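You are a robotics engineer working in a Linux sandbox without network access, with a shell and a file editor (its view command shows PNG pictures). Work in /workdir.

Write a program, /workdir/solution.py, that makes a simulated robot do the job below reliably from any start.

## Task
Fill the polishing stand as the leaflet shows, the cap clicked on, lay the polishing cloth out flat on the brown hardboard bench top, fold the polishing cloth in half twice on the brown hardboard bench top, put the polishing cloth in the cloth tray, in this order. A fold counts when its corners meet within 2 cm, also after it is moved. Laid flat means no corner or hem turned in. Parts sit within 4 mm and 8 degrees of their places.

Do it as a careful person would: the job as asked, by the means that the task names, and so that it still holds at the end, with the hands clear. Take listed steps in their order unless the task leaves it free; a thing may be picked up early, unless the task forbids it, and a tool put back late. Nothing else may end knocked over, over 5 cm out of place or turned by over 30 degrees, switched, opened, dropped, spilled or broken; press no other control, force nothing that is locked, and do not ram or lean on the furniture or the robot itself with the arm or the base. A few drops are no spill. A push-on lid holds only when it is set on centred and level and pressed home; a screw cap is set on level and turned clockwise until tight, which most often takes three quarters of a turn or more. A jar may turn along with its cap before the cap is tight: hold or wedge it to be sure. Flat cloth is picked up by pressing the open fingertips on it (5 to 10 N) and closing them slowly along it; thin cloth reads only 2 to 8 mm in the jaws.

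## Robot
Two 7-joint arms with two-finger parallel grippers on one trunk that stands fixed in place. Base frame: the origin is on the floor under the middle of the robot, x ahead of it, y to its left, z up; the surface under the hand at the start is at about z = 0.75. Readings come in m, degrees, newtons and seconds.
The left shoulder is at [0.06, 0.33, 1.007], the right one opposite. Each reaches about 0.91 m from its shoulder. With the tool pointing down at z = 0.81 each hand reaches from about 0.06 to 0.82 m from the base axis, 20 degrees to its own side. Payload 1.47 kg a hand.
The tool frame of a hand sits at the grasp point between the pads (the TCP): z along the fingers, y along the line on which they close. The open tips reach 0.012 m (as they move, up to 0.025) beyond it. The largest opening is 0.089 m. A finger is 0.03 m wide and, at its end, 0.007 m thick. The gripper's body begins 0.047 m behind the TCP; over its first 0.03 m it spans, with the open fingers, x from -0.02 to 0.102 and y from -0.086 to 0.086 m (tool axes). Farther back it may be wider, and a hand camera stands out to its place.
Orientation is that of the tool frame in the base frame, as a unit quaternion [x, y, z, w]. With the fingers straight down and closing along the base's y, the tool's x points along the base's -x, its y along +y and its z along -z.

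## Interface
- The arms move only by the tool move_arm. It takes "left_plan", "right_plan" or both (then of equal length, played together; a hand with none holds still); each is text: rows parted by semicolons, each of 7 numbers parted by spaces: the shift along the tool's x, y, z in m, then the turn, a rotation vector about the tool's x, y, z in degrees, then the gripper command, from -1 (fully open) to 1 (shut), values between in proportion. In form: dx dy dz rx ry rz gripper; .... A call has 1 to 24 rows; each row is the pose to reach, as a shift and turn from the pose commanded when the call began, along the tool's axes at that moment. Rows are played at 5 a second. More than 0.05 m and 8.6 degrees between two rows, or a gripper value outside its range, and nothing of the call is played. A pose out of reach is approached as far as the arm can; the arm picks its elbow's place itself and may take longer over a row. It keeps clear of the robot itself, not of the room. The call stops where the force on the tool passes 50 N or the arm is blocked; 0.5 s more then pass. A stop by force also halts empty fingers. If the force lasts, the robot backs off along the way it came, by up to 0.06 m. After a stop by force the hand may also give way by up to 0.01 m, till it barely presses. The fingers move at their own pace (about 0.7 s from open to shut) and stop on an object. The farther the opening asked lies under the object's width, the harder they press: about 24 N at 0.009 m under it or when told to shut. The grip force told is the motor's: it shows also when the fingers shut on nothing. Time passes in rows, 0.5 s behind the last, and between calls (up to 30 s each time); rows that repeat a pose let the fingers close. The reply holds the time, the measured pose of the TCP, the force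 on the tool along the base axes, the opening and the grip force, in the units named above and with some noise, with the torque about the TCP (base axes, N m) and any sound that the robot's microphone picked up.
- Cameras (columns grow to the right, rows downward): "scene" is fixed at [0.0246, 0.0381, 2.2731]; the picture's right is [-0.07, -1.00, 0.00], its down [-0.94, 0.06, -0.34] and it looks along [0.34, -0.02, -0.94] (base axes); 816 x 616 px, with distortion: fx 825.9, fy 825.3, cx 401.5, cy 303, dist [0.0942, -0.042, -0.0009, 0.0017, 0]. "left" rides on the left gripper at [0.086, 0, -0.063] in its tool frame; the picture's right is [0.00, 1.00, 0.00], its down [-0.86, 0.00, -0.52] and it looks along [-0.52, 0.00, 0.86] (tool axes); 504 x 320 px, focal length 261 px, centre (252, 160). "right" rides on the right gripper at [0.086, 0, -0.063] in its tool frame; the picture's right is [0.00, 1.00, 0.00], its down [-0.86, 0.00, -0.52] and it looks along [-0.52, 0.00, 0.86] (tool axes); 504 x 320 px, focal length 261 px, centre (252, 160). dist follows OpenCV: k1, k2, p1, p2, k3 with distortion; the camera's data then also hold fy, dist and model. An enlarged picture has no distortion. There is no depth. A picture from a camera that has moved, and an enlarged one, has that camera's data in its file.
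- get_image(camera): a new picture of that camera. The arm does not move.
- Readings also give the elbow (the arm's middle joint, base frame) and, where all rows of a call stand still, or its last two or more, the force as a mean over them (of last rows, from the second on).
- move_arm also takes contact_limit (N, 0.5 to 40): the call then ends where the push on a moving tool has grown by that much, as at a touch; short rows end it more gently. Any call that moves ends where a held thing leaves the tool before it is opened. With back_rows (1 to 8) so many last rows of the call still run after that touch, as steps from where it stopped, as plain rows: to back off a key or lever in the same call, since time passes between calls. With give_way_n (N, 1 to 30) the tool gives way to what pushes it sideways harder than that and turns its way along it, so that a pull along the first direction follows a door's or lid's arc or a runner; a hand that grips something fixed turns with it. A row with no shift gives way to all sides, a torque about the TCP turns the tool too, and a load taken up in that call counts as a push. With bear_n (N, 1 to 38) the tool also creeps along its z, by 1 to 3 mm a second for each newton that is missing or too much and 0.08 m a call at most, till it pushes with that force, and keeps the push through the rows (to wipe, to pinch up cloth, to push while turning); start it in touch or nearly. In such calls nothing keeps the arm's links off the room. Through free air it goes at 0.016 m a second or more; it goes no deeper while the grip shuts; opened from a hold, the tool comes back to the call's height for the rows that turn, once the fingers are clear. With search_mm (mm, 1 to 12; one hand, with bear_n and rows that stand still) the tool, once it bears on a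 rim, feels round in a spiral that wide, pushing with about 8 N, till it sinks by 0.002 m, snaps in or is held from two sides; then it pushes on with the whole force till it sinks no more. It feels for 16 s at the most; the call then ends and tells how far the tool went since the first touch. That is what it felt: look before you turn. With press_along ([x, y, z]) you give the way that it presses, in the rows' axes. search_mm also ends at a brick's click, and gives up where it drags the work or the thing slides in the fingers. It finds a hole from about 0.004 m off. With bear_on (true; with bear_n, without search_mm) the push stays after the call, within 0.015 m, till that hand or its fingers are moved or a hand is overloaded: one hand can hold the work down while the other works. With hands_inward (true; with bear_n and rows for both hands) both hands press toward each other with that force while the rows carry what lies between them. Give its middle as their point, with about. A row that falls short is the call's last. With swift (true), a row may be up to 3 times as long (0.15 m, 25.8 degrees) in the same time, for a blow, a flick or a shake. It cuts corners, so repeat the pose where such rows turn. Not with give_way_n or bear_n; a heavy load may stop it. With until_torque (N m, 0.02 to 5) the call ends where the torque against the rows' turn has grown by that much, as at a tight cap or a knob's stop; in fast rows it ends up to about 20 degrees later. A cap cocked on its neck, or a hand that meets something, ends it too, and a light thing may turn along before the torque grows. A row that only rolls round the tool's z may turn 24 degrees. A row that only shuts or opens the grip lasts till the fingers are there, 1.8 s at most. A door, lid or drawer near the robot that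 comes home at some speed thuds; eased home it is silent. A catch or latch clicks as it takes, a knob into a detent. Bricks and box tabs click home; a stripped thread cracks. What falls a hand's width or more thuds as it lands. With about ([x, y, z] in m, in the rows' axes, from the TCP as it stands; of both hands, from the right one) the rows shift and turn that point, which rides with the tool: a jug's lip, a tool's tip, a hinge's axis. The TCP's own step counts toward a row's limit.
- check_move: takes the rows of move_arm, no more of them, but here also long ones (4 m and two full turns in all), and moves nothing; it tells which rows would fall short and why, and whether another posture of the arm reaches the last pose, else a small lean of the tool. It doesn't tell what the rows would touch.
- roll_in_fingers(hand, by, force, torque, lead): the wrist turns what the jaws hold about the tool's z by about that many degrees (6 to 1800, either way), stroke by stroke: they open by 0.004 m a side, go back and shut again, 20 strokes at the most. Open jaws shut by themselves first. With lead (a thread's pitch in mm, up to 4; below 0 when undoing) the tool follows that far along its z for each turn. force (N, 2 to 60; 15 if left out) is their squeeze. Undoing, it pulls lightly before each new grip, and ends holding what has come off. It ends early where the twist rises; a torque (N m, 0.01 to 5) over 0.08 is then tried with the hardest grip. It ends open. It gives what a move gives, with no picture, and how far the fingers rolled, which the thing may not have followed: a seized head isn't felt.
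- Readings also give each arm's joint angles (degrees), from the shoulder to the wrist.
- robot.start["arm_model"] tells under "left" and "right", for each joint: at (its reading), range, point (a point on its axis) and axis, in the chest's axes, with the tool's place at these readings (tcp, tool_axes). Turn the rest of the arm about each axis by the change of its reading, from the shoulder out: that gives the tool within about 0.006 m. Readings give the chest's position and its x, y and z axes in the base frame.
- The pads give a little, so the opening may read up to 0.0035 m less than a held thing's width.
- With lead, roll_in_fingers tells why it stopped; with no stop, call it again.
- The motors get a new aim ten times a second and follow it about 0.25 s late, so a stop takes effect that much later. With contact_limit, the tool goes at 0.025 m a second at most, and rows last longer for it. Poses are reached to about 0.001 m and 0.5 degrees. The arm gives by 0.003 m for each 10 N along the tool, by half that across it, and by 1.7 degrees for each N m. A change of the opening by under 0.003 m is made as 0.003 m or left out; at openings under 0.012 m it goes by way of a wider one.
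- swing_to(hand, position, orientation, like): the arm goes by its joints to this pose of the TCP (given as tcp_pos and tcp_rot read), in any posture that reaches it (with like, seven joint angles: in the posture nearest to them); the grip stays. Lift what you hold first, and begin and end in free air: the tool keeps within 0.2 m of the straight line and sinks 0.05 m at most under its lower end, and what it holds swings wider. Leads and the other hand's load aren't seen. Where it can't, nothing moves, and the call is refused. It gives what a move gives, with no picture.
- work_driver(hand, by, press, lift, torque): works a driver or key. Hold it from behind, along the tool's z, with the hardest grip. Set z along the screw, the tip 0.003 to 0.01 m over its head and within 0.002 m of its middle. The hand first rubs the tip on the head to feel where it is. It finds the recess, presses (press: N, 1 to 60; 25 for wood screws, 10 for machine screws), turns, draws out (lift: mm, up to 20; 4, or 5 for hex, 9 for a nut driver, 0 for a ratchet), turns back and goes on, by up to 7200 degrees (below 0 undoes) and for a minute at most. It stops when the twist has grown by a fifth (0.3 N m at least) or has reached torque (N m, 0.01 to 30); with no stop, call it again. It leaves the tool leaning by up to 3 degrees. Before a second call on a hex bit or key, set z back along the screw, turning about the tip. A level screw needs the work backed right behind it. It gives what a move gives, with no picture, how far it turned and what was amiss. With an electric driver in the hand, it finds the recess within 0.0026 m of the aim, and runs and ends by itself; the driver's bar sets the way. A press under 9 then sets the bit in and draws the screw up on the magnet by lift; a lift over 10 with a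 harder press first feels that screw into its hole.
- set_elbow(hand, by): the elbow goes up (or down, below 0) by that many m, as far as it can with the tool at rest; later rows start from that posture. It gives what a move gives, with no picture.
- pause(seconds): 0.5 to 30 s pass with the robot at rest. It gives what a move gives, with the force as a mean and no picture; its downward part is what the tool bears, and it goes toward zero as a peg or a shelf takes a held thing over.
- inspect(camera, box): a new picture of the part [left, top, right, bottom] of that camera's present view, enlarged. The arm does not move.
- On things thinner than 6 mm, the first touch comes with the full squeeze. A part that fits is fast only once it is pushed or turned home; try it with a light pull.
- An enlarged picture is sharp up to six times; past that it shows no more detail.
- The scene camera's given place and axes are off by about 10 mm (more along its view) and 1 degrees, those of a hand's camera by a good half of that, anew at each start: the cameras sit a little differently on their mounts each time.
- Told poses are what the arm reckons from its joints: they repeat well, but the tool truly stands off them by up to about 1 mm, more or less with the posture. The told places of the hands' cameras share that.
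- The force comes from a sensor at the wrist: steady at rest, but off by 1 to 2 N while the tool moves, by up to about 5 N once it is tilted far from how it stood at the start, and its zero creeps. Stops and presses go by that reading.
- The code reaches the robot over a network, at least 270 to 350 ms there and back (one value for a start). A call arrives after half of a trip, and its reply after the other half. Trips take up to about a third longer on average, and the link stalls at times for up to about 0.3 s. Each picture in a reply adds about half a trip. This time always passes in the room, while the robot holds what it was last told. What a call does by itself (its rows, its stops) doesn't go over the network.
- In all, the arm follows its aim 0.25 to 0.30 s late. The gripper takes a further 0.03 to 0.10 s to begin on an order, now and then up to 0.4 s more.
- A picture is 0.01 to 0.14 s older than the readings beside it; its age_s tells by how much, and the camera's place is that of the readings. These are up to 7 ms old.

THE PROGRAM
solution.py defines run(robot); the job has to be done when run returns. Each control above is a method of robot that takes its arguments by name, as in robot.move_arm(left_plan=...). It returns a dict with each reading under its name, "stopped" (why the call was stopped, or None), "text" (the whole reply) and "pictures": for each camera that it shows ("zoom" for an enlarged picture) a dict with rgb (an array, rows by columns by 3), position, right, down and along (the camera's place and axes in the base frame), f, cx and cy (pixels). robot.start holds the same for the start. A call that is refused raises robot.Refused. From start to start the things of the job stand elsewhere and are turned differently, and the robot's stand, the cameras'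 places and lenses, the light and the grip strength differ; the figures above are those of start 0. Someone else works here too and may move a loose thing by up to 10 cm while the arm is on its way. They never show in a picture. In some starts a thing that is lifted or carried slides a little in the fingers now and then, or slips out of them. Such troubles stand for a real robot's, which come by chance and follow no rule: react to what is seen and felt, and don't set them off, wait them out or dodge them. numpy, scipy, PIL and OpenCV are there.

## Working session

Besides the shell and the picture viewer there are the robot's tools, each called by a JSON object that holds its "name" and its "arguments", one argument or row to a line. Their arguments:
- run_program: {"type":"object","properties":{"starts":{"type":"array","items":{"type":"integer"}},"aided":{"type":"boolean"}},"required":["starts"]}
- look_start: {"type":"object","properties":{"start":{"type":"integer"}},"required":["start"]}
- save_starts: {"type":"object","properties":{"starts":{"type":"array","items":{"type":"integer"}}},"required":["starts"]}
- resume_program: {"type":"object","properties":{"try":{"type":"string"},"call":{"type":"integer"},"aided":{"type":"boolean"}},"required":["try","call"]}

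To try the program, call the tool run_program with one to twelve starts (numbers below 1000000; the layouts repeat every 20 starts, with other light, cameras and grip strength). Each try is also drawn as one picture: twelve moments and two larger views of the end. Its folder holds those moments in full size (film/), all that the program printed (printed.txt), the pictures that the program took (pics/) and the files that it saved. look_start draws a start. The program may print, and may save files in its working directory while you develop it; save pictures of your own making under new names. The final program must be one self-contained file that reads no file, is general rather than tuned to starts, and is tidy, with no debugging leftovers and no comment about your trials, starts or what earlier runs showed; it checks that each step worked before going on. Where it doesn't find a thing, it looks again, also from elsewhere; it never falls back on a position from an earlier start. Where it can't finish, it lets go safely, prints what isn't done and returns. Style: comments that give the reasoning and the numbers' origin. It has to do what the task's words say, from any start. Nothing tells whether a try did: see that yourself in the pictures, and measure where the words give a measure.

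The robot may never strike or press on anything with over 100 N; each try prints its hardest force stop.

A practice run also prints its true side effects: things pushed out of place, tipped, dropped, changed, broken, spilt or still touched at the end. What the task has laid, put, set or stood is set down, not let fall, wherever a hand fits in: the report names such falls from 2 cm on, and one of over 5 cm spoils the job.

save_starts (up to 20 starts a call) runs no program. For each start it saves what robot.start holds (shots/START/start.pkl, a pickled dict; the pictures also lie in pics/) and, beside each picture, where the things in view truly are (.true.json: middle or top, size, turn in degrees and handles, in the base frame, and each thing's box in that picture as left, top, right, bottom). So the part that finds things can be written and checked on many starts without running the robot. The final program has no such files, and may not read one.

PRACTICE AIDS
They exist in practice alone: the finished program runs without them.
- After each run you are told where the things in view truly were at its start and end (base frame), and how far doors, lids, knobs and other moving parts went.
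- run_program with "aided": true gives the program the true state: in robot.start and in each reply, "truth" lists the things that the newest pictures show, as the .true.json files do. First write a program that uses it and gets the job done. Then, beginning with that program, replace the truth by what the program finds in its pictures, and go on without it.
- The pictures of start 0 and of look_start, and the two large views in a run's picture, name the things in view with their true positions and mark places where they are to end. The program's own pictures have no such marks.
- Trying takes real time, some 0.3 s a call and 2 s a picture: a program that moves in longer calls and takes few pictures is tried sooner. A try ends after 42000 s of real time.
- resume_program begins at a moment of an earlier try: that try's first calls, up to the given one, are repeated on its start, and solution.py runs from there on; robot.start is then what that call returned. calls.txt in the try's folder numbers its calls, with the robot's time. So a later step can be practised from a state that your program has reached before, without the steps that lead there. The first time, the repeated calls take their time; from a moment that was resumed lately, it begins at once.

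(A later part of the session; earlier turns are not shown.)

```bash
cd /workdir && for n in 3 4 5; do echo "=== $n"; awk '/^right mount/{exit} {print}' runs/018_start$n/log.txt | grep -v "refit\|  base\|  hold\|  down\|  check\|  held\|TRUTH\|^calib\|^leaflet\|^stand\|carried None\|inserted over -0\|inserted over 0.00[0-2]\|File \|\^\^\|HEARD" | awk '/found/{ if ($0 ~ /tilt 0$/) next } {print}' | cut -c1-130 | head -42; done
```

```text
=== 3
== brown bar 0 44.5
== white bar 1 88.2
   STOP call 46 stopped in row 6 (left hand): the held thing left the tool; the commanded pose is now the measured one
  carried stopped in row 6 (left hand): the held thing left the tool; the commanded pose is now the measured one 0.0253 [0.3707 0.
== green bar 2 126.1
== blue bar 3 158.7
== felt wheel 4 184.9
  SABOTAGE felt wheel 16 20 [0.4663 0.5    0.828 ]
SURVEY t=206
  found felt wheel [0.4632 0.5019 0.7662] 0.91 tilt 18
  found felt wheel [0.6361 0.4105 0.7849] 0.42 tilt 71
== right felt wheel 261.1
  examined felt wheel [0.4631 0.5023 0.7657] 0.88 tilt 19
  righting room 0.0111 pitch -30
== right felt wheel 298.2
  examined felt wheel [0.6363 0.4063 0.7853] 0.18 tilt 64
SURVEY t=316
== felt wheel 4 372.0
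== felt wheel 5 397.6
  inserted over 0.0257 [-0.4 -0.7 -0.8] True
  searched None None [-0.1434  1.476  -1.0866] [-2.5 -0.3  5.9]
== felt wheel 6 440.7
SURVEY t=453
  found felt wheel [0.6313 0.3758 0.7877] 0.47 tilt 52
== right felt wheel 511.1
  examined felt wheel [0.6311 0.3751 0.7856] 0.13 tilt 36
SURVEY t=528
  found felt wheel [0.6451 0.4966 0.7831] 0.40 tilt 85
== right felt wheel 583.6
  examined felt wheel [0.6499 0.4936 0.7794] 0.53 tilt 83
SURVEY t=619
== felt wheel 6 656.3
SURVEY t=686
== felt wheel 6 725.3
SURVEY t=756
  found felt wheel [0.6363 0.4096 0.7839] 0.41 tilt 70
== right felt wheel 812.6
  examined felt wheel [0.6362 0.4056 0.7855] 0.18 tilt 64
SURVEY t=832
  found felt wheel [0.6321 0.3774 0.787 ] 0.42 tilt 50
== right felt wheel 893.2
  examined felt wheel [0.6321 0.3752 0.7816] 0.17 tilt 14
=== 4
  TOPPLE bottle 270 0.019026335
== brown bar 0 75.0
== white bar 1 101.8
== green bar 2 135.8
  inserted over 0.0148 [0.6 1.1 0.2] True
  searched stopped in row 3 (left hand): it sank and bears again, or is held from two sides; the commanded pose is now the measure
== blue bar 3 172.5
== felt wheel 4 200.8
== felt wheel 5 233.9
== felt wheel 6 261.8
== felt wheel 7 288.9
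  inserted over 0.0289 [-0.1 -0.3  0.5] True
  searched stopped in row 3 (left hand): it sank and bears again, or is held from two sides; the commanded pose is now the measure
== bottle 8 319.8
SURVEY t=327
  found bottle [0.3531 0.5881 0.7744] 0.49 tilt 96
== right bottle 366.9
  examined bottle [0.3509 0.588  0.7686] 0.52 tilt 89
  righting room 0.0567 pitch 30
== bottle 8 421.5
SURVEY t=437
== bottle 8 476.4
SURVEY t=501
== bottle 8 540.5
SURVEY t=564
== bottle 8 620.9
SURVEY t=636
== bottle 8 675.3
SURVEY t=700
== bottle 8 740.0
SURVEY t=765
== bottle 8 823.5
SURVEY t=838
== bottle 8 877.0
SURVEY t=902
== bottle 8 942.0
SURVEY t=967
== bottle 8 1024.7
Traceback (most recent call last):
<run_path>.Trouble: the bottle is not home
=== 5
== right cap 45.4
  examined cap [0.489  0.396  0.7578] 0.95 tilt 179
  righting room 0.0000 pitch -60
== right cap 112.1
  examined cap [0.5777 0.5812 0.7651] 0.74 tilt 108
  righting room 0.0299 pitch -0
== right cap 145.9
  examined cap [0.5798 0.5841 0.7625] 0.51 tilt 94
SURVEY t=181
== brown bar 0 222.5
   STOP call 100 stopped in row 9 (left hand): the held thing left the tool; the commanded pose is now the measured one
  carried stopped in row 9 (left hand): the held thing left the tool; the commanded pose is now the measured one 0.0 [0.5191 0.222
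SURVEY t=251
  found brown bar [0.5326 0.2053 0.7671] 0.72 tilt 86
== right brown bar 288.9
  examined brown bar [0.5331 0.206  0.766 ] 0.73 tilt 84
  righting room 0.0117 pitch -15
== right brown bar 345.3
  examined brown bar [0.4814 0.1614 0.7573] 0.80 tilt 82
SURVEY t=381
  found brown bar [0.5739 0.1237 0.7638] 0.81 tilt 92
== right brown bar 419.5
  examined brown bar [0.5744 0.1246 0.7618] 0.82 tilt 88
  righting room 0.0169 pitch -15
== right brown bar 480.8
  examined brown bar [0.4809 0.1411 0.7588] 0.83 tilt 84
  righting room 0.0123 pitch 30
== brown bar 0 529.1
== white bar 1 560.0
  inserted over 0.0179 [ 0.2 -0.3 -0.2] True
  searched None None [ 1.1956  0.1921 -0.4012] [1.  0.6 6.6]
== green bar 2 605.6
== blue bar 3 637.3
== felt wheel 4 668.6
== felt wheel 5 703.1
== felt wheel 6 732.3
   STOP call 307 stopped in row 8 (left hand): the held thing left the tool; the commanded pose is now the measured one
  carried stopped in row 8 (left hand): the held thing left the tool; the commanded pose is now the measured one 0.0 [0.524  0.316
SURVEY t=751
== felt wheel 6 793.4
== felt wheel 7 841.1
== bottle 8 872.4
```

```bash
cd /workdir; ls; wc -l src/*.py; ls runs exp dev; nproc
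```

```text
dev
exp
pics
runs
shots
solution.py
src
start0
v
   440 src/10_motion.py
   301 src/20_camera.py
   268 src/30_shapes.py
    63 src/35_bench.py
   221 src/40_kit.py
   373 src/42_fill.py
   139 src/50_outline.py
   174 src/60_hands.py
   174 src/70_cloth.py
   252 src/72_flatten.py
   100 src/74_fold.py
    75 src/76_stow.py
    74 src/90_run.py
  2654 total
dev:
build.py
debug.py
fake.py
fake2.py
kin.py
last.sh
layouts.pkl
load.py
mont.py
res.sh
short.sh
state
state.py
t_cal.py
t_col.py
t_ears.py
t_geo.py
t_geo2.py
t_grip.py
t_hold.py
t_ov.py
t_pairs.py
t_parts.py
t_reach.py
t_room.py
t_x.py
tops.sh

exp:
a1.py
c1.py
c2.py
e1.py
e2.py
e3.py
e4.py
e5.py
lib1.py
lib2.py
lib3.py
lib4.py
r1.py
r2.py
r3.py
r4.py
w1.py

runs:
002_start3
003_start3
004_start13
005_start1
005_start13
005_start18
005_start4
006_start13
006_start19
006_start4
007_start0
007_start1
007_start10
007_start15
007_start17
007_start2
007_start3
007_start5
007_start6
007_start8
008_start0
008_start1
008_start15
008_start17
008_start2
008_start3
008_start4
008_start5
008_start6
008_start7
008_start8
008_start9
009_start0
009_start1
009_start10
009_start11
009_start12
009_start2
009_start4
009_start5
009_start6
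009_start7
009_start8
009_start9
010_start0
010_start1
010_start10
010_start11
010_start12
010_start2
010_start4
010_start5
010_start6
010_start7
010_start8
010_start9
011_start0
011_start1
011_start13
011_start15
011_start18
011_start2
011_start3
011_start4
011_start6
011_start7
011_start8
011_start9
012_start4
013_start4
014_start4
015_start4
016_start4
017_start4
018_start0
018_start1
018_start10
018_start11
018_start2
018_start3
018_start4
018_start5
018_start6
018_start7
018_start8
018_start9
019_start0
020_start2
2
```

```bash
cd /workdir; cat src/10_motion.py src/20_camera.py
```

```text
import copy
import itertools
import math
import re
from functools import cached_property

import cv2
import numpy as np
from scipy import ndimage, optimize, spatial
from scipy.spatial.transform import Rotation

# ----------------------------------------------------------------------------
# Motion
# ----------------------------------------------------------------------------

OPEN = 0.089            # largest opening of a gripper, m
ROW_STEP = 0.048        # just under the 0.05 m that a row may travel
ROW_TURN = 8.3          # just under the 8.6 degrees that a row may turn
MAX_ROWS = 24
CAMERA_LEAN = 31.1      # a hand camera looks this many degrees off the fingers
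STRAIGHT = 40           # with the elbow bent by fewer degrees the arm is as good as straight
SHORT = "an arm fell short"
X, Y = np.eye(2)
UP = np.array([0.0, 0.0, 1.0])


class Trouble(Exception):
    """A step did not work; the message says which."""


def tip_reach(opening):
    """How far the fingertips stand beyond the TCP.

    The fingers ride on 0.055 m links, which gives the 0.012 m (open) to
    0.025 m that the robot's description states.
    """
    return math.sqrt(0.055 ** 2 - (opening / 2 - 0.009) ** 2) - 0.030


def finger_boxes(opening):
    """The fingers as boxes (low, high) in the tool frame, measured from a side view.

    A finger is 0.007 m thick over its last 0.011 m and 0.012 m up to 0.04 m
    from its tip; above that its links flare outward.
    """
    tip, half, boxes = tip_reach(opening), opening / 2, []
    for low, high, inner, outer in ((0.0, 0.011, 0.0, 0.007), (0.011, 0.040, 0.0, 0.012),
                                    (0.040, 0.047, -0.004, 0.021), (0.047, 0.054, -0.008, 0.033),
                                    (0.054, 0.075, -0.008, 0.048)):
        for side in (-1, 1):
            y = sorted((side * (half + inner), side * (half + outer)))
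            boxes.append(([-0.016, y[0], tip - high], [0.016, y[1], tip - low]))
    return boxes


def hand_boxes(opening):
    """Fingers with their links, palm, camera and wrist as boxes, from the description and side views."""
    links = min(opening / 2 + 0.048, 0.086)
    return finger_boxes(opening) + [([-0.022, -links, -0.11], [0.022, links, -0.05]),
                                    ([-0.02, -0.05, -0.077], [0.05, 0.05, -0.047]),
                                    ([0.05, -0.045, -0.115], [0.105, 0.045, -0.047]),
                                    ([-0.05, -0.055, -0.25], [0.055, 0.055, -0.077])]


def clearance(boxes, p, R, points):
    """The least distance from boxes that ride with the tool to points in the room."""
    local = (points - p) @ R
    local = local[np.abs(local[:, :2]).max(axis=1) < 0.14]
    if not len(local):
        return 0.03
    return min(np.linalg.norm(np.maximum(np.maximum(low - local, local - high), 0), axis=1).min()
               for low, high in boxes)


def lowest(boxes, p, R):
    """The height of the lowest corner of boxes that ride with the tool."""
    return p[2] + min(np.minimum(R[2] * low, R[2] * high).sum() for low, high in boxes)


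def box_corners(low, high):
    return np.array(list(itertools.product(*zip(low, high))), float)


def wrap(angle, period=360.0):
    """The equivalent of an angle in degrees that lies nearest to zero."""
    return (angle + period / 2) % period - period / 2


def heading(v):
    return math.degrees(math.atan2(v[1], v[0]))


def direction(angle):
    return np.array([math.cos(math.radians(angle)), math.sin(math.radians(angle))])


def left_of(v):
    return np.array([-v[1], v[0]])


def spun(v, angle):
    return v[0] * direction(angle) + v[1] * direction(angle + 90)


def at(xy, z):
    return np.array([xy[0], xy[1], z], float)


def unit(v):
    return np.asarray(v, float) / max(np.linalg.norm(v), 1e-12)


def turn(axis, degrees):
    return Rotation.from_rotvec(unit(axis) * math.radians(degrees)).as_matrix()


def tool(yaw, pitch=0.0, roll=0.0):
    """Tool axes with the fingers down and the camera on the side `yaw`.

    A positive pitch swings the fingertips toward the camera's side, so that
    the camera looks straight down at CAMERA_LEAN; roll swings them along y.
    """
    c, s = direction(yaw)
    down = np.array([[c, s, 0.0], [s, -c, 0.0], [0.0, 0.0, -1.0]])
    return down @ turn([0, 1, 0], pitch) @ turn([1, 0, 0], roll)


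def frame(p, R=None):
    T = np.eye(4)
    T[:3, 3] = p
    if R is not None:
        T[:3, :3] = R
    return T


def split(T):
    return T[:3, 3], T[:3, :3]


def moved(T, points):
    return np.asarray(points, float) @ T[:3, :3].T + T[:3, 3]


def rotvec(matrix):
    return np.degrees(Rotation.from_matrix(matrix).as_rotvec())


class Arm:
    """What is known of one arm: its last readings and its kinematics."""

    def __init__(self, name, model, chest):
        self.name = name
        self.model = model
        self.chest = chest
        self.shoulder = (chest + model["point"][0])[:2]
        self.limits = np.array(model["range"])
        self.grip = OPEN                   # the opening last asked for
        self.mount = np.zeros(6)           # correction of the camera's told pose
        self.bench = None                  # the bench's colour in this camera

    def read(self, reply):
        key = self.name + "_"
        if key + "tcp_pos" not in reply:
            return
        self.p = np.array(reply[key + "tcp_pos"], float)
        self.R = Rotation.from_quat(reply[key + "tcp_rot"]).as_matrix()
        self.force = np.array(reply[key + "wrist_force"], float)
        self.width = float(reply[key + "width"])
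        self.joints = np.array(reply[key + "joint angles"], float)

    @property
    def pose(self):
        return frame(self.p, self.R)

    @property
    def tip(self):
        return self.p + tip_reach(self.width) * self.R[:, 2]

    def azimuth(self, xy):
        return heading(np.asarray(xy)[:2] - self.shoulder)

    def twist(self, p, R):
        """How far the camera's side is turned from the outward direction; the last joint ends near 180."""
        return wrap(heading(R[:, 0]) - self.azimuth(p))

    def reaches(self, p, R):
        return abs(self.twist(p, R)) < 150 and self.posture(p, R) is not None

    def drawn_in(self, p, R):
        """A place on the way, drawn toward the shoulder if need be: high up the arm reaches less far."""
        out = at(p[:2] - self.shoulder, 0)
        while np.linalg.norm(out) > 0.5 and not self.bends(at(self.shoulder, p[2]) + out, R):
            out -= 0.01 * unit(out)
        return at(self.shoulder, p[2]) + out if np.linalg.norm(out) > 0.5 else p

    def bends(self, p, R):
        """Whether a pose is reached with some bend left in the elbow."""
        q = self.posture(p, R)
        return q is not None and q[3] > STRAIGHT

    def leaning(self, tip, R, opening=0.0, most=60):
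        """The pose that brings the fingertips to `tip`, leaning from R no more than reach calls for."""
        axis = at(direction(self.azimuth(tip) - 90), 0)
        sense = 1 if np.linalg.norm(tip[:2] - self.shoulder) > 0.4 else -1
        for lean in range(0, most + 1, 3):
            axes = turn(axis, sense * lean) @ R
            p = tip - tip_reach(opening) * axes[:, 2]
            if self.bends(p, axes):
                break
        return p, axes

    def spheres(self, p, R, opening):
        """Middles and radii of spheres that cover the arm and hand at a pose; None if it is out of reach."""
        q = self.posture(p, R)
        if q is None:
            return None
        _, _, points, axes = self.forward(q)
        shoulder, elbow, wrist = points[1], points[3], points[4]
        forearm = wrist + axes[4] * ((elbow - wrist) @ axes[4])
        hand = moved(frame(p, R), [[0, 0, -0.25], [0, 0, -0.07], [0.05, 0, -0.09], [0.086, 0, -0.07],
                                   [0, opening / 2 + 0.02, -0.045], [0, -opening / 2 - 0.02, -0.045],
                                   [0, opening / 2, 0], [0, -opening / 2, 0]])
        links = ((shoulder, elbow, 0.07), (forearm, wrist, 0.055), (wrist, hand[0], 0.055), (hand[0], hand[1], 0.047),
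                 (hand[2], hand[3], 0.033), (hand[4], hand[5], 0.028), (hand[6], hand[7], 0.019))
        return np.concatenate([np.c_[np.linspace(a, b, 8), np.full(8, radius)] for a, b, radius in links])

    def passes(self, p, R, points):
        """Whether a pose is in reach with the arm's links clear of some points."""
        if not self.reaches(p, R):
            return False
        links = self.spheres(p, R, OPEN)[:24]
        return (spatial.distance.cdist(links[:, :3], points[::7]) - links[:, 3:]).min(initial=1.0) > 0.015

    def route(self, p, R, spacing=0.09, least=1):
        """Poses on the way to a goal that neither wind up the wrist nor graze the shoulder."""
        twists = self.twist(self.p, self.R), self.twist(p, R)
        leans = [turn(UP, -heading(axes[:, 0])) @ axes for axes in (self.R, R)]
        lean = Rotation.from_matrix(leans[0].T @ leans[1]).as_rotvec()
        # Six degrees of turn count like 0.01 m of way.
        turning = abs(twists[1] - twists[0]) + np.degrees(np.linalg.norm(lean))
        count = max(least, math.ceil(max(np.linalg.norm(p - self.p), turning / 600) / spacing))
        nearest = min(0.24, *(np.linalg.norm(end[:2] - self.shoulder) for end in (self.p, p)))
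        poses = []
        for s in np.arange(1, count + 1) / count:
            place = self.p + s * (p - self.p)
            out = place[:2] - self.shoulder
            place[:2] = self.shoulder + unit(out) * max(np.linalg.norm(out), nearest)
            yaw = self.azimuth(place) + twists[0] + s * (twists[1] - twists[0])
            poses.append((place, turn(UP, yaw) @ leans[0] @ Rotation.from_rotvec(s * lean).as_matrix()))
        return poses

    def forward(self, joints):
        """Tool place and axes, and each joint's point and axis, at these angles."""
        R, t, points, axes = np.eye(3), np.zeros(3), [], []
        for q, q0, point, axis in zip(joints, self.model["at"], self.model["point"], self.model["axis"]):
            points.append(R @ point + t + self.chest)
            axes.append(R @ unit(axis))
            step = turn(axis, q - q0)
            t = t + R @ (point - step @ point)
            R = R @ step
        return (R @ self.model["tcp"] + t + self.chest, R @ np.array(self.model["tool_axes"]).T,
                np.array(points), np.array(axes))

    def posture(self, p, R):
        """Joint angles for a pose with the elbow above the arm's plane, or None."""
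        sense = np.sign(self.model["axis"][0][2])
        azimuth = self.azimuth(p)
        q = np.array([sense * azimuth, 5.0, 0.0, 100.0, 0.0, 75.0,
                      sense * wrap(azimuth - heading(R[:, 0] + 1e-3 * R[:, 2]))])
        free = [0, 1, 3, 4, 5, 6]
        for _ in range(60):
            place, axes_now, points, axes = self.forward(q)
            error = np.r_[p - place, 0.3 * np.radians(rotvec(R @ axes_now.T))]
            if np.linalg.norm(error) < 1e-3:
                inside = np.all((q > self.limits[:, 0] + 3) & (q < self.limits[:, 1] - 3))
                return q if inside else None
            J = np.vstack([np.cross(axes, place - points).T, 0.3 * axes.T])[:, free]
            step = np.degrees(np.linalg.solve(J.T @ J + 1e-4 * np.eye(6), J.T @ error))
            q[free] += step / max(1.0, np.abs(step).max() / 20)
        return None


class Rig:
    """The robot, with moves given as poses in the base frame."""

    def __init__(self, robot):
        self.robot = robot
        start = robot.start
        chest = np.array(start["chest position"], float)
        self.left = Arm("left", start["arm_model"]["left"], chest)
        self.right = Arm("right", start["arm_model"]["right"], chest)
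        self.arms = (self.left, self.right)
        self.snapped = False               # whether something has been heard to snap home
        self.note(start)

    def note(self, reply):
        self.reply = reply
        self.snapped |= "snap" in str(reply.get("heard"))
        for arm in self.arms:
            arm.read(reply)
        return reply

    def other(self, arm):
        return self.right if arm is self.left else self.left

    def play(self, plans, **options):
        """Play {arm: [(place, axes, opening), ...]} row by row.

        Returns why it stopped, if it did, and the number of rows behind it.
        """
        count = len(next(iter(plans.values())))
        for first in range(0, count, MAX_ROWS):
            texts, done = {}, min(first + MAX_ROWS, count)
            for arm, rows in plans.items():
                texts[arm.name + "_plan"] = "; ".join(
                    " ".join("%.5f" % x for x in (*arm.R.T @ (p - arm.p), *rotvec(arm.R.T @ R), 1 - 2 * opening / OPEN))
                    for p, R, opening in rows[first:done])
            try:
                stop = self.note(self.robot.move_arm(**texts, **options))["stopped"]
            except self.robot.Refused:
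                return SHORT, first
            # A hand that bears on something finds its own height.
            astray = max(np.linalg.norm((rows[done - 1][0] - arm.p)[:2 if "bear_n" in options else 3])
                         for arm, rows in plans.items())
            if not stop and astray > 0.012:
                log("   SHORT %.3f" % astray, [l for l in self.reply["text"].split("\n") if "row" in l])  #D
                stop = SHORT
            row = re.search(r"row (\d+)", self.reply["text"]) if stop else None
            done = min(first + int(row.group(1)), done) if row else done
            for arm, rows in plans.items():
                arm.grip = rows[done - 1][2]
            if stop:
                return stop, done
        return None, count

    def rows(self, paths, step):
        """Cut {arm: [(place, axes, opening), ...]} into rows, the arms in step; None keeps what went before."""
        last = {arm: (arm.p, arm.R, arm.grip) for arm in paths}
        plans = {arm: [] for arm in paths}
        for k in range(max(len(path) for path in paths.values())):
            goal, rows = {}, 1
            for arm, path in paths.items():
                point = path[k] if k < len(path) else (None, None, None)
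                goal[arm] = [old if new is None else new for old, new in zip(last[arm], point)]
                rows = max(rows, math.ceil(np.linalg.norm(goal[arm][0] - last[arm][0]) / min(step, ROW_STEP) - 1e-6),
                           math.ceil(np.linalg.norm(rotvec(last[arm][1].T @ goal[arm][1])) / (ROW_TURN - 1)))
            for arm in paths:
                (p0, R0, w0), (p1, R1, w1) = last[arm], goal[arm]
                swing = Rotation.from_matrix(R0.T @ R1).as_rotvec()
                for s in np.arange(1, rows + 1) / rows:
                    plans[arm].append((p0 + s * (p1 - p0), R0 @ Rotation.from_rotvec(s * swing).as_matrix(),
                                       w0 + s * (w1 - w0)))
                last[arm] = goal[arm]
        return plans

    def follow(self, paths, step=0.04, onward=False, **options):
< truncated lines 357-433 >
...conds))

    def look(self, arm):
        picture = self.robot.get_image(camera=arm.name)["pictures"][arm.name]
        view = View(picture, arm.mount, arm.width, arm.bench)
        if arm.bench is None:
            arm.bench = view.bench
        return view
# ----------------------------------------------------------------------------
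# Pictures
# ----------------------------------------------------------------------------


# The hand camera in the tool frame, from the robot's description: its place,
# and its right, down and along axes as columns.
CAMERA_PLACE = np.array([0.0865, 0.0, -0.0633])
CAMERA_AXES = np.array([[0.0, -0.856, -0.517], [1.0, 0.0, 0.0], [0.0, -0.517, 0.856]])


class View:
    """A hand camera's picture.

    `mount` corrects the camera's told pose: a shift in m and a rotation
    vector in radians, both along the camera's own axes. `bench` is the
    bench's colour as this camera showed it before, if known.
    """

    def __init__(self, picture, mount=np.zeros(6), opening=OPEN, bench=None):
        self.rgb = np.ascontiguousarray(picture["rgb"], np.uint8)
        self.f, self.centre = float(picture["f"]), np.array([picture["cx"], picture["cy"]], float)
        self.told_place = np.array(picture["position"], float)
        axes = np.array([picture["right"], picture["down"], picture["along"]], float).T
        self.told_axes = Rotation.from_matrix(axes).as_matrix()
        R = Rotation.from_matrix(self.told_axes @ CAMERA_AXES.T).as_matrix()
        self.tool = frame(self.told_place - R @ CAMERA_PLACE, R)
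        self.opening, self.masks = opening, {}
        self.bench = bench_colour(self.rgb, bench)
        self.correct(mount)

    @cached_property
    def tone(self):
        """Log ratios of red and of blue to green, and log green, each less the bench's.

        Measured against the bench they hardly change with exposure or colour cast.
        """
        rgb = cv2.GaussianBlur(self.rgb.astype(np.float32), (0, 0), 0.7)
        r, g, b = cv2.split(np.log((rgb + 6) / (self.bench + 6)))
        return np.dstack([r - g, b - g, g])

    def mask(self, colour):
        if colour not in self.masks:
            self.masks[colour] = self.classify(colour)
        return self.masks[colour]

    def classify(self, colour):
        """1.0 where the picture has this colour; the bounds lie between the things' measured tones."""
        r, b, g = cv2.split(self.tone)
        yellowness = -(r + b)
        # In full sun red and green clip, and yellow shows only as a lack of blue.
        lit = self.rgb[..., :2].min(axis=2).astype(np.float32)
        pale = (lit > 240) * np.clip((lit - self.rgb[..., 2] - 12) / 30, 0, 1)
        rules = {
            "bench": lambda: (np.hypot(r - 0.03, b + 0.02) < 0.14) & (yellowness < 0.1) & (g > -0.9) & (g < 0.3),
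            "brown": lambda: (r > 0.11 - 0.1 * np.minimum(g, 0)) & (b > -0.11 - 0.85 * r),
            "white": lambda: (r < -0.12) & (b > 0.02) & (b < 0.36) & (yellowness < 0.2) & (g > -0.3),
            "green": lambda: (r < -0.52) & (b < 0.08),
            "blue": lambda: (r < -0.5) & (b > 0.22) & (yellowness > 0.03),
            "navy": lambda: (b > 0.33) & (yellowness < 0.03),
            "yellow": lambda: np.maximum((yellowness > 0.33) & (r > np.interp(g, [-0.3, 0], [-0.3, -0.42])), pale),
            "wood": lambda: (yellowness > 0.1) & (yellowness < 0.36) & (b < 0.07),
            "grey": lambda: (r < -0.15) & (b > 0.12) & (np.abs(yellowness) < 0.15) & (g < 0.25),
        }
        return rules[colour]().astype(np.float32)

    @cached_property
    def clear(self):
        """1.0 where the hand's own fingers do not hide the scene."""
        clear = np.ones(self.rgb.shape[:2], np.float32)
        for low, high in finger_boxes(self.opening):
            self.fill(clear, moved(self.tool, box_corners(low, high)), 0.0)
        return cv2.erode(clear, np.ones((5, 5), np.uint8))

    def without(self, things):
        """A copy in which all that these things cover counts as unseen."""
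        view = copy.copy(self)
        view.clear = self.clear.copy()
        for thing in things:
            if np.all((moved(thing.T, thing.shape.points) - self.place) @ self.axes[:, 2] > 0.01):
                view.clear *= 1 - cv2.dilate(thing.shape.silhouette(self, thing.T), np.ones((3, 3), np.uint8))
        return view

    def besides(self, colour):
        """A copy in which all of a colour counts as unseen."""
        view = copy.copy(self)
        view.clear = self.clear * (1 - cv2.dilate(self.mask(colour), np.ones((3, 3), np.uint8)))
        return view

    def fill(self, image, points, value):
        """Paint the convex outline of points in space."""
        pixels = np.clip(self.project(points), -5000, 5000)
        cv2.fillConvexPoly(image, cv2.convexHull(np.round(pixels * 8).astype(np.int32)), value, shift=3)
        return image

    def correct(self, mount):
        self.place = self.told_place + self.told_axes @ mount[:3]
        self.axes = self.told_axes @ Rotation.from_rotvec(mount[3:6]).as_matrix()

    def project(self, points):
        """Pixel indices of points; the told centre counts from the first pixel's corner."""
        local = (np.asarray(points, float) - self.place) @ self.axes
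        return self.f * local[..., :2] / np.maximum(local[..., 2:], 1e-4) + self.centre - 0.5

    def rays(self, pixels):
        flat = (np.asarray(pixels, float) + 0.5 - self.centre) / self.f
        return np.concatenate([flat, np.ones_like(flat[..., :1])], -1) @ self.axes.T

    def on_plane(self, pixels, z):
        rays = self.rays(pixels)
        return self.place + rays * ((z - self.place[2]) / np.minimum(rays[..., 2:], -1e-3))

    def sees(self, points, margin=2):
        """Which points are in the picture and not behind a finger."""
        uv = self.project(points)
        rows, columns = self.rgb.shape[:2]
        inside = ((uv[..., 0] >= margin) & (uv[..., 0] <= columns - 1 - margin)
                  & (uv[..., 1] >= margin) & (uv[..., 1] <= rows - 1 - margin))
        u, v = np.moveaxis(np.where(inside[..., None], uv, 0).round().astype(int), -1, 0)
        return inside & (self.clear[v, u] > 0)

    def sample(self, image, points):
        """Values of `image` where a 2-D array of points appears."""
        uv = self.project(points).astype(np.float32)
        return cv2.remap(image, uv[..., 0], uv[..., 1], cv2.INTER_LINEAR, borderMode=cv2.BORDER_CONSTANT)


class Chart:
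    """A raster on a level plane: rows run along the base's x, columns along y."""

    def __init__(self, low, high, cell):
        self.low, self.cell = np.array(low, float), cell
        self.shape = tuple(np.ceil((np.array(high) - self.low) / cell).astype(int) + 1)

    def points(self, z):
        i, j = np.indices(self.shape)
        return np.stack([self.low[0] + i * self.cell, self.low[1] + j * self.cell, np.full(self.shape, z)], -1)

    def place(self, pixels):
        """Base x, y of OpenCV's (column, row) pairs."""
        return self.low + np.asarray(pixels, float)[..., ::-1] * self.cell

    def pixel(self, xy):
        return ((np.asarray(xy, float)[..., :2] - self.low) / self.cell)[..., ::-1]

    def lookup(self, image, xy):
        index = self.pixel(xy)[..., ::-1]
        return ndimage.map_coordinates(image, np.moveaxis(index, -1, 0), order=1, mode="nearest")


def camera_pose(place, yaw, pitch=CAMERA_LEAN):
    """The tool pose that puts the hand's camera at `place`."""
    R = tool(yaw, pitch)
    return np.asarray(place, float) - R @ CAMERA_PLACE, R


def aimed_pose(target, yaw, pitch, distance):
    """The tool pose from which the hand's camera looks straight at `target`."""
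    return camera_pose(target - distance * tool(yaw, pitch) @ CAMERA_AXES[:, 2], yaw, pitch)


def bench_colour(image, known=None):
    """The bench's colour in a picture: the commonest reddish brown, or the one like `known`."""
    rgb = image[::4, ::4].reshape(-1, 3).astype(np.float32) + 1
    red, blue = np.log(rgb[:, 0] / rgb[:, 1]), np.log(rgb[:, 2] / rgb[:, 1])
    brown = (red > 0.15) & (red < 0.6) & (blue > -0.5) & (blue < 0.0) & (rgb[:, 1] > 45)
    if known is not None:
        # The wood and the cloth are yellower than the bench at any exposure.
        brown &= np.abs(red + blue - math.log(known[0] * known[2] / known[1] ** 2)) < 0.07
    if brown.sum() < 100:
        return np.array([175.0, 125.0, 100.0], np.float32) if known is None else known
    for _ in range(3):
        near = np.hypot(red - np.median(red[brown]), blue - np.median(blue[brown])) < 0.12
        brown = brown & near if (brown & near).any() else brown
    return np.median(rgb[brown], axis=0)


def bench_grain(view, chart, z):
    """The bench's mottling laid out on the chart, and where it is to be trusted."""
    tone = view.tone
    plain = cv2.erode(view.mask("bench"), np.ones((5, 5), np.uint8))
    points = chart.points(z)
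    weight = (view.sample(plain, points) > 0.99).astype(np.float32)
    grey = view.sample(np.ascontiguousarray(tone[..., 2] + 0.3 * (tone[..., 0] + tone[..., 1])), points)

    def smooth(sigma):
        return (cv2.GaussianBlur(grey * weight, (0, 0), sigma)
                / np.maximum(cv2.GaussianBlur(weight, (0, 0), sigma), 1e-3))

    # Shadows move with the arm. Their edges are far stronger than the grain.
    grain = smooth(1.0) - smooth(4.0)
    strong = np.abs(grain) > 5 * np.median(np.abs(grain[weight > 0])) + 0.01 if weight.any() else weight > 0
    weight *= 1 - cv2.dilate(strong.astype(np.uint8), np.ones((7, 7), np.uint8))
    return grain * weight, weight


def grain_matches(views, z, reach):
    """Pixels of pairs of views that show the same spot of the bench."""
    middle = np.mean([v.on_plane(v.centre, z)[:2] for v in views], axis=0)
    chart = Chart(middle - 0.3, middle + 0.3, 0.0015)
    grains = [bench_grain(v, chart, z) for v in views]
    half, matches = 18, []
    grid = range(half + reach, min(chart.shape) - half - reach, 26)
    for a in range(len(views)):
        for b in range(a + 1, len(views)):
            spots = []
            for i in grid:
                for j in grid:
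                    patch = np.s_[i - half:i + half + 1, j - half:j + half + 1]
                    if min(grains[a][1][patch].mean(), grains[b][1][patch].mean()) < 0.8:
                        continue
                    around = grains[b][0][i - half - reach:i + half + reach + 1, j - half - reach:j + half + reach + 1]
                    score = cv2.matchTemplate(around, grains[a][0][patch], cv2.TM_CCOEFF_NORMED)
                    _, best, _, (x, y) = cv2.minMaxLoc(score)
                    if best > 0.5 and 0 < x < 2 * reach and 0 < y < 2 * reach:
                        spots.append([[j, i], [j + x - reach + peak_shift(*score[y, x - 1:x + 2]),
                                               i + y - reach + peak_shift(*score[y - 1:y + 2, x])]])
            if spots:
                xy = chart.place(spots)
                points = np.dstack([xy, np.full(xy.shape[:2], z)])
                matches.append((a, b, views[a].project(points[:, 0]), views[b].project(points[:, 1])))
    return matches


def peak_shift(before, best, after):
    """Where a parabola through three samples peaks, from the middle one."""
    return 0.5 * (before - after) / min(before - 2 * best + after, -1e-9)


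def fit_mount(views, z, doubt=0.01):
    """The camera's error of mounting and the bench's height, from views turned every way.

    With the right figures, all views put a spot of the bench at one place.
    Returns them with the number of matches that agree within a millimetre.
    `doubt` is by how much the given height may be off.
    """
    x, agreed = np.zeros(7), 0
    # The shift and the turn are what the robot's description allows for.
    expected = np.r_[[0.005] * 3, [0.01] * 3, doubt]

    def misfit(x, matches):
        for v in views:
            v.correct(x)
        return np.concatenate([(views[a].on_plane(p, z + x[6]) - views[b].on_plane(q, z + x[6]))[:, :2]
                               for a, b, p, q in matches])

    for reach, scale in ((14, 0.002), (4, 0.0006)):
        matches = grain_matches(views, z + x[6], reach)
        if not matches:
            break
        x = optimize.least_squares(lambda x: np.r_[misfit(x, matches).ravel() / scale, x / expected],
                                   x, loss="cauchy", x_scale=expected).x
        agreed = int((np.linalg.norm(misfit(x, matches), axis=1) < 0.001).sum())
    return x[:6], z + x[6], agreed


def polyline(corners, spacing, closed=True):
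    """Points along straight edges, clear of the corners, and their directions."""
    corners = np.asarray(corners, float)
    points, tangents = [], []
    for a, b in zip(corners, np.roll(corners, -1, axis=0) if closed else corners[1:]):
        count = max(1, round(np.linalg.norm(b - a) / spacing))
        points.append(a + np.outer((np.arange(count) + 0.5) / count, b - a))
        tangents.append(np.tile(unit(b - a), (count, 1)))
    return np.concatenate(points), np.concatenate(tangents)


def circle(xy, radius, z, count=24):
    angle = np.arange(count) * 2 * np.pi / count
    return np.c_[xy[0] + radius * np.cos(angle), xy[1] + radius * np.sin(angle), np.full(count, z)]


def rectangle(xy, half_x, half_y, z):
    return np.array([[xy[0] + a * half_x, xy[1] + b * half_y, z] for a, b in ((-1, -1), (1, -1), (1, 1), (-1, 1))])


def join(edges):
    return tuple(np.concatenate(column) for column in zip(*edges))


def find_edges(view, points, tangents, reach):
    """The strongest step of colour within `reach` m across each point of a model's edge.

    Returns where it lies, the direction across it, and its strength.
    """
    pixels = view.project(points)
    along = view.project(points + 1e-4 * tangents) - pixels
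    across = along[:, ::-1] * [1, -1] / np.maximum(np.linalg.norm(along, axis=1, keepdims=True), 1e-9)
    span = max(2.0, reach * view.f / np.median((points - view.place) @ view.axes[:, 2]))
    steps = np.arange(-math.ceil(2 * span) - 3, math.ceil(2 * span) + 4) / 2
    uv = (pixels[:, None] + steps[None, :, None] * across[:, None]).astype(np.float32)
    image = cv2.GaussianBlur(view.rgb.astype(np.float32), (0, 0), 0.7)
    profile = cv2.remap(image, uv[..., 0], uv[..., 1], cv2.INTER_LINEAR, borderMode=cv2.BORDER_REPLICATE)
    slope, steps = np.linalg.norm(profile[:, 4:] - profile[:, :-4], axis=2), steps[2:-2]
    peak = (slope[:, 1:-1] >= slope[:, :-2]) & (slope[:, 1:-1] > slope[:, 2:])
    merit = peak * np.sqrt(slope[:, 1:-1]) * np.exp(-0.5 * (steps[1:-1] / span) ** 2)
    row, k = np.arange(len(points)), merit.argmax(axis=1) + 1
    before, best, after = slope[row, k - 1], slope[row, k], slope[row, k + 1]
    offset = steps[k] + 0.25 * (before - after) / np.minimum(before - 2 * best + after, -1e-6)
    strength = np.where(peak[row, k - 1], best, 0.0)
    return pixels + np.where(strength > 0, offset, 0.0)[:, None] * across, across, strength
```

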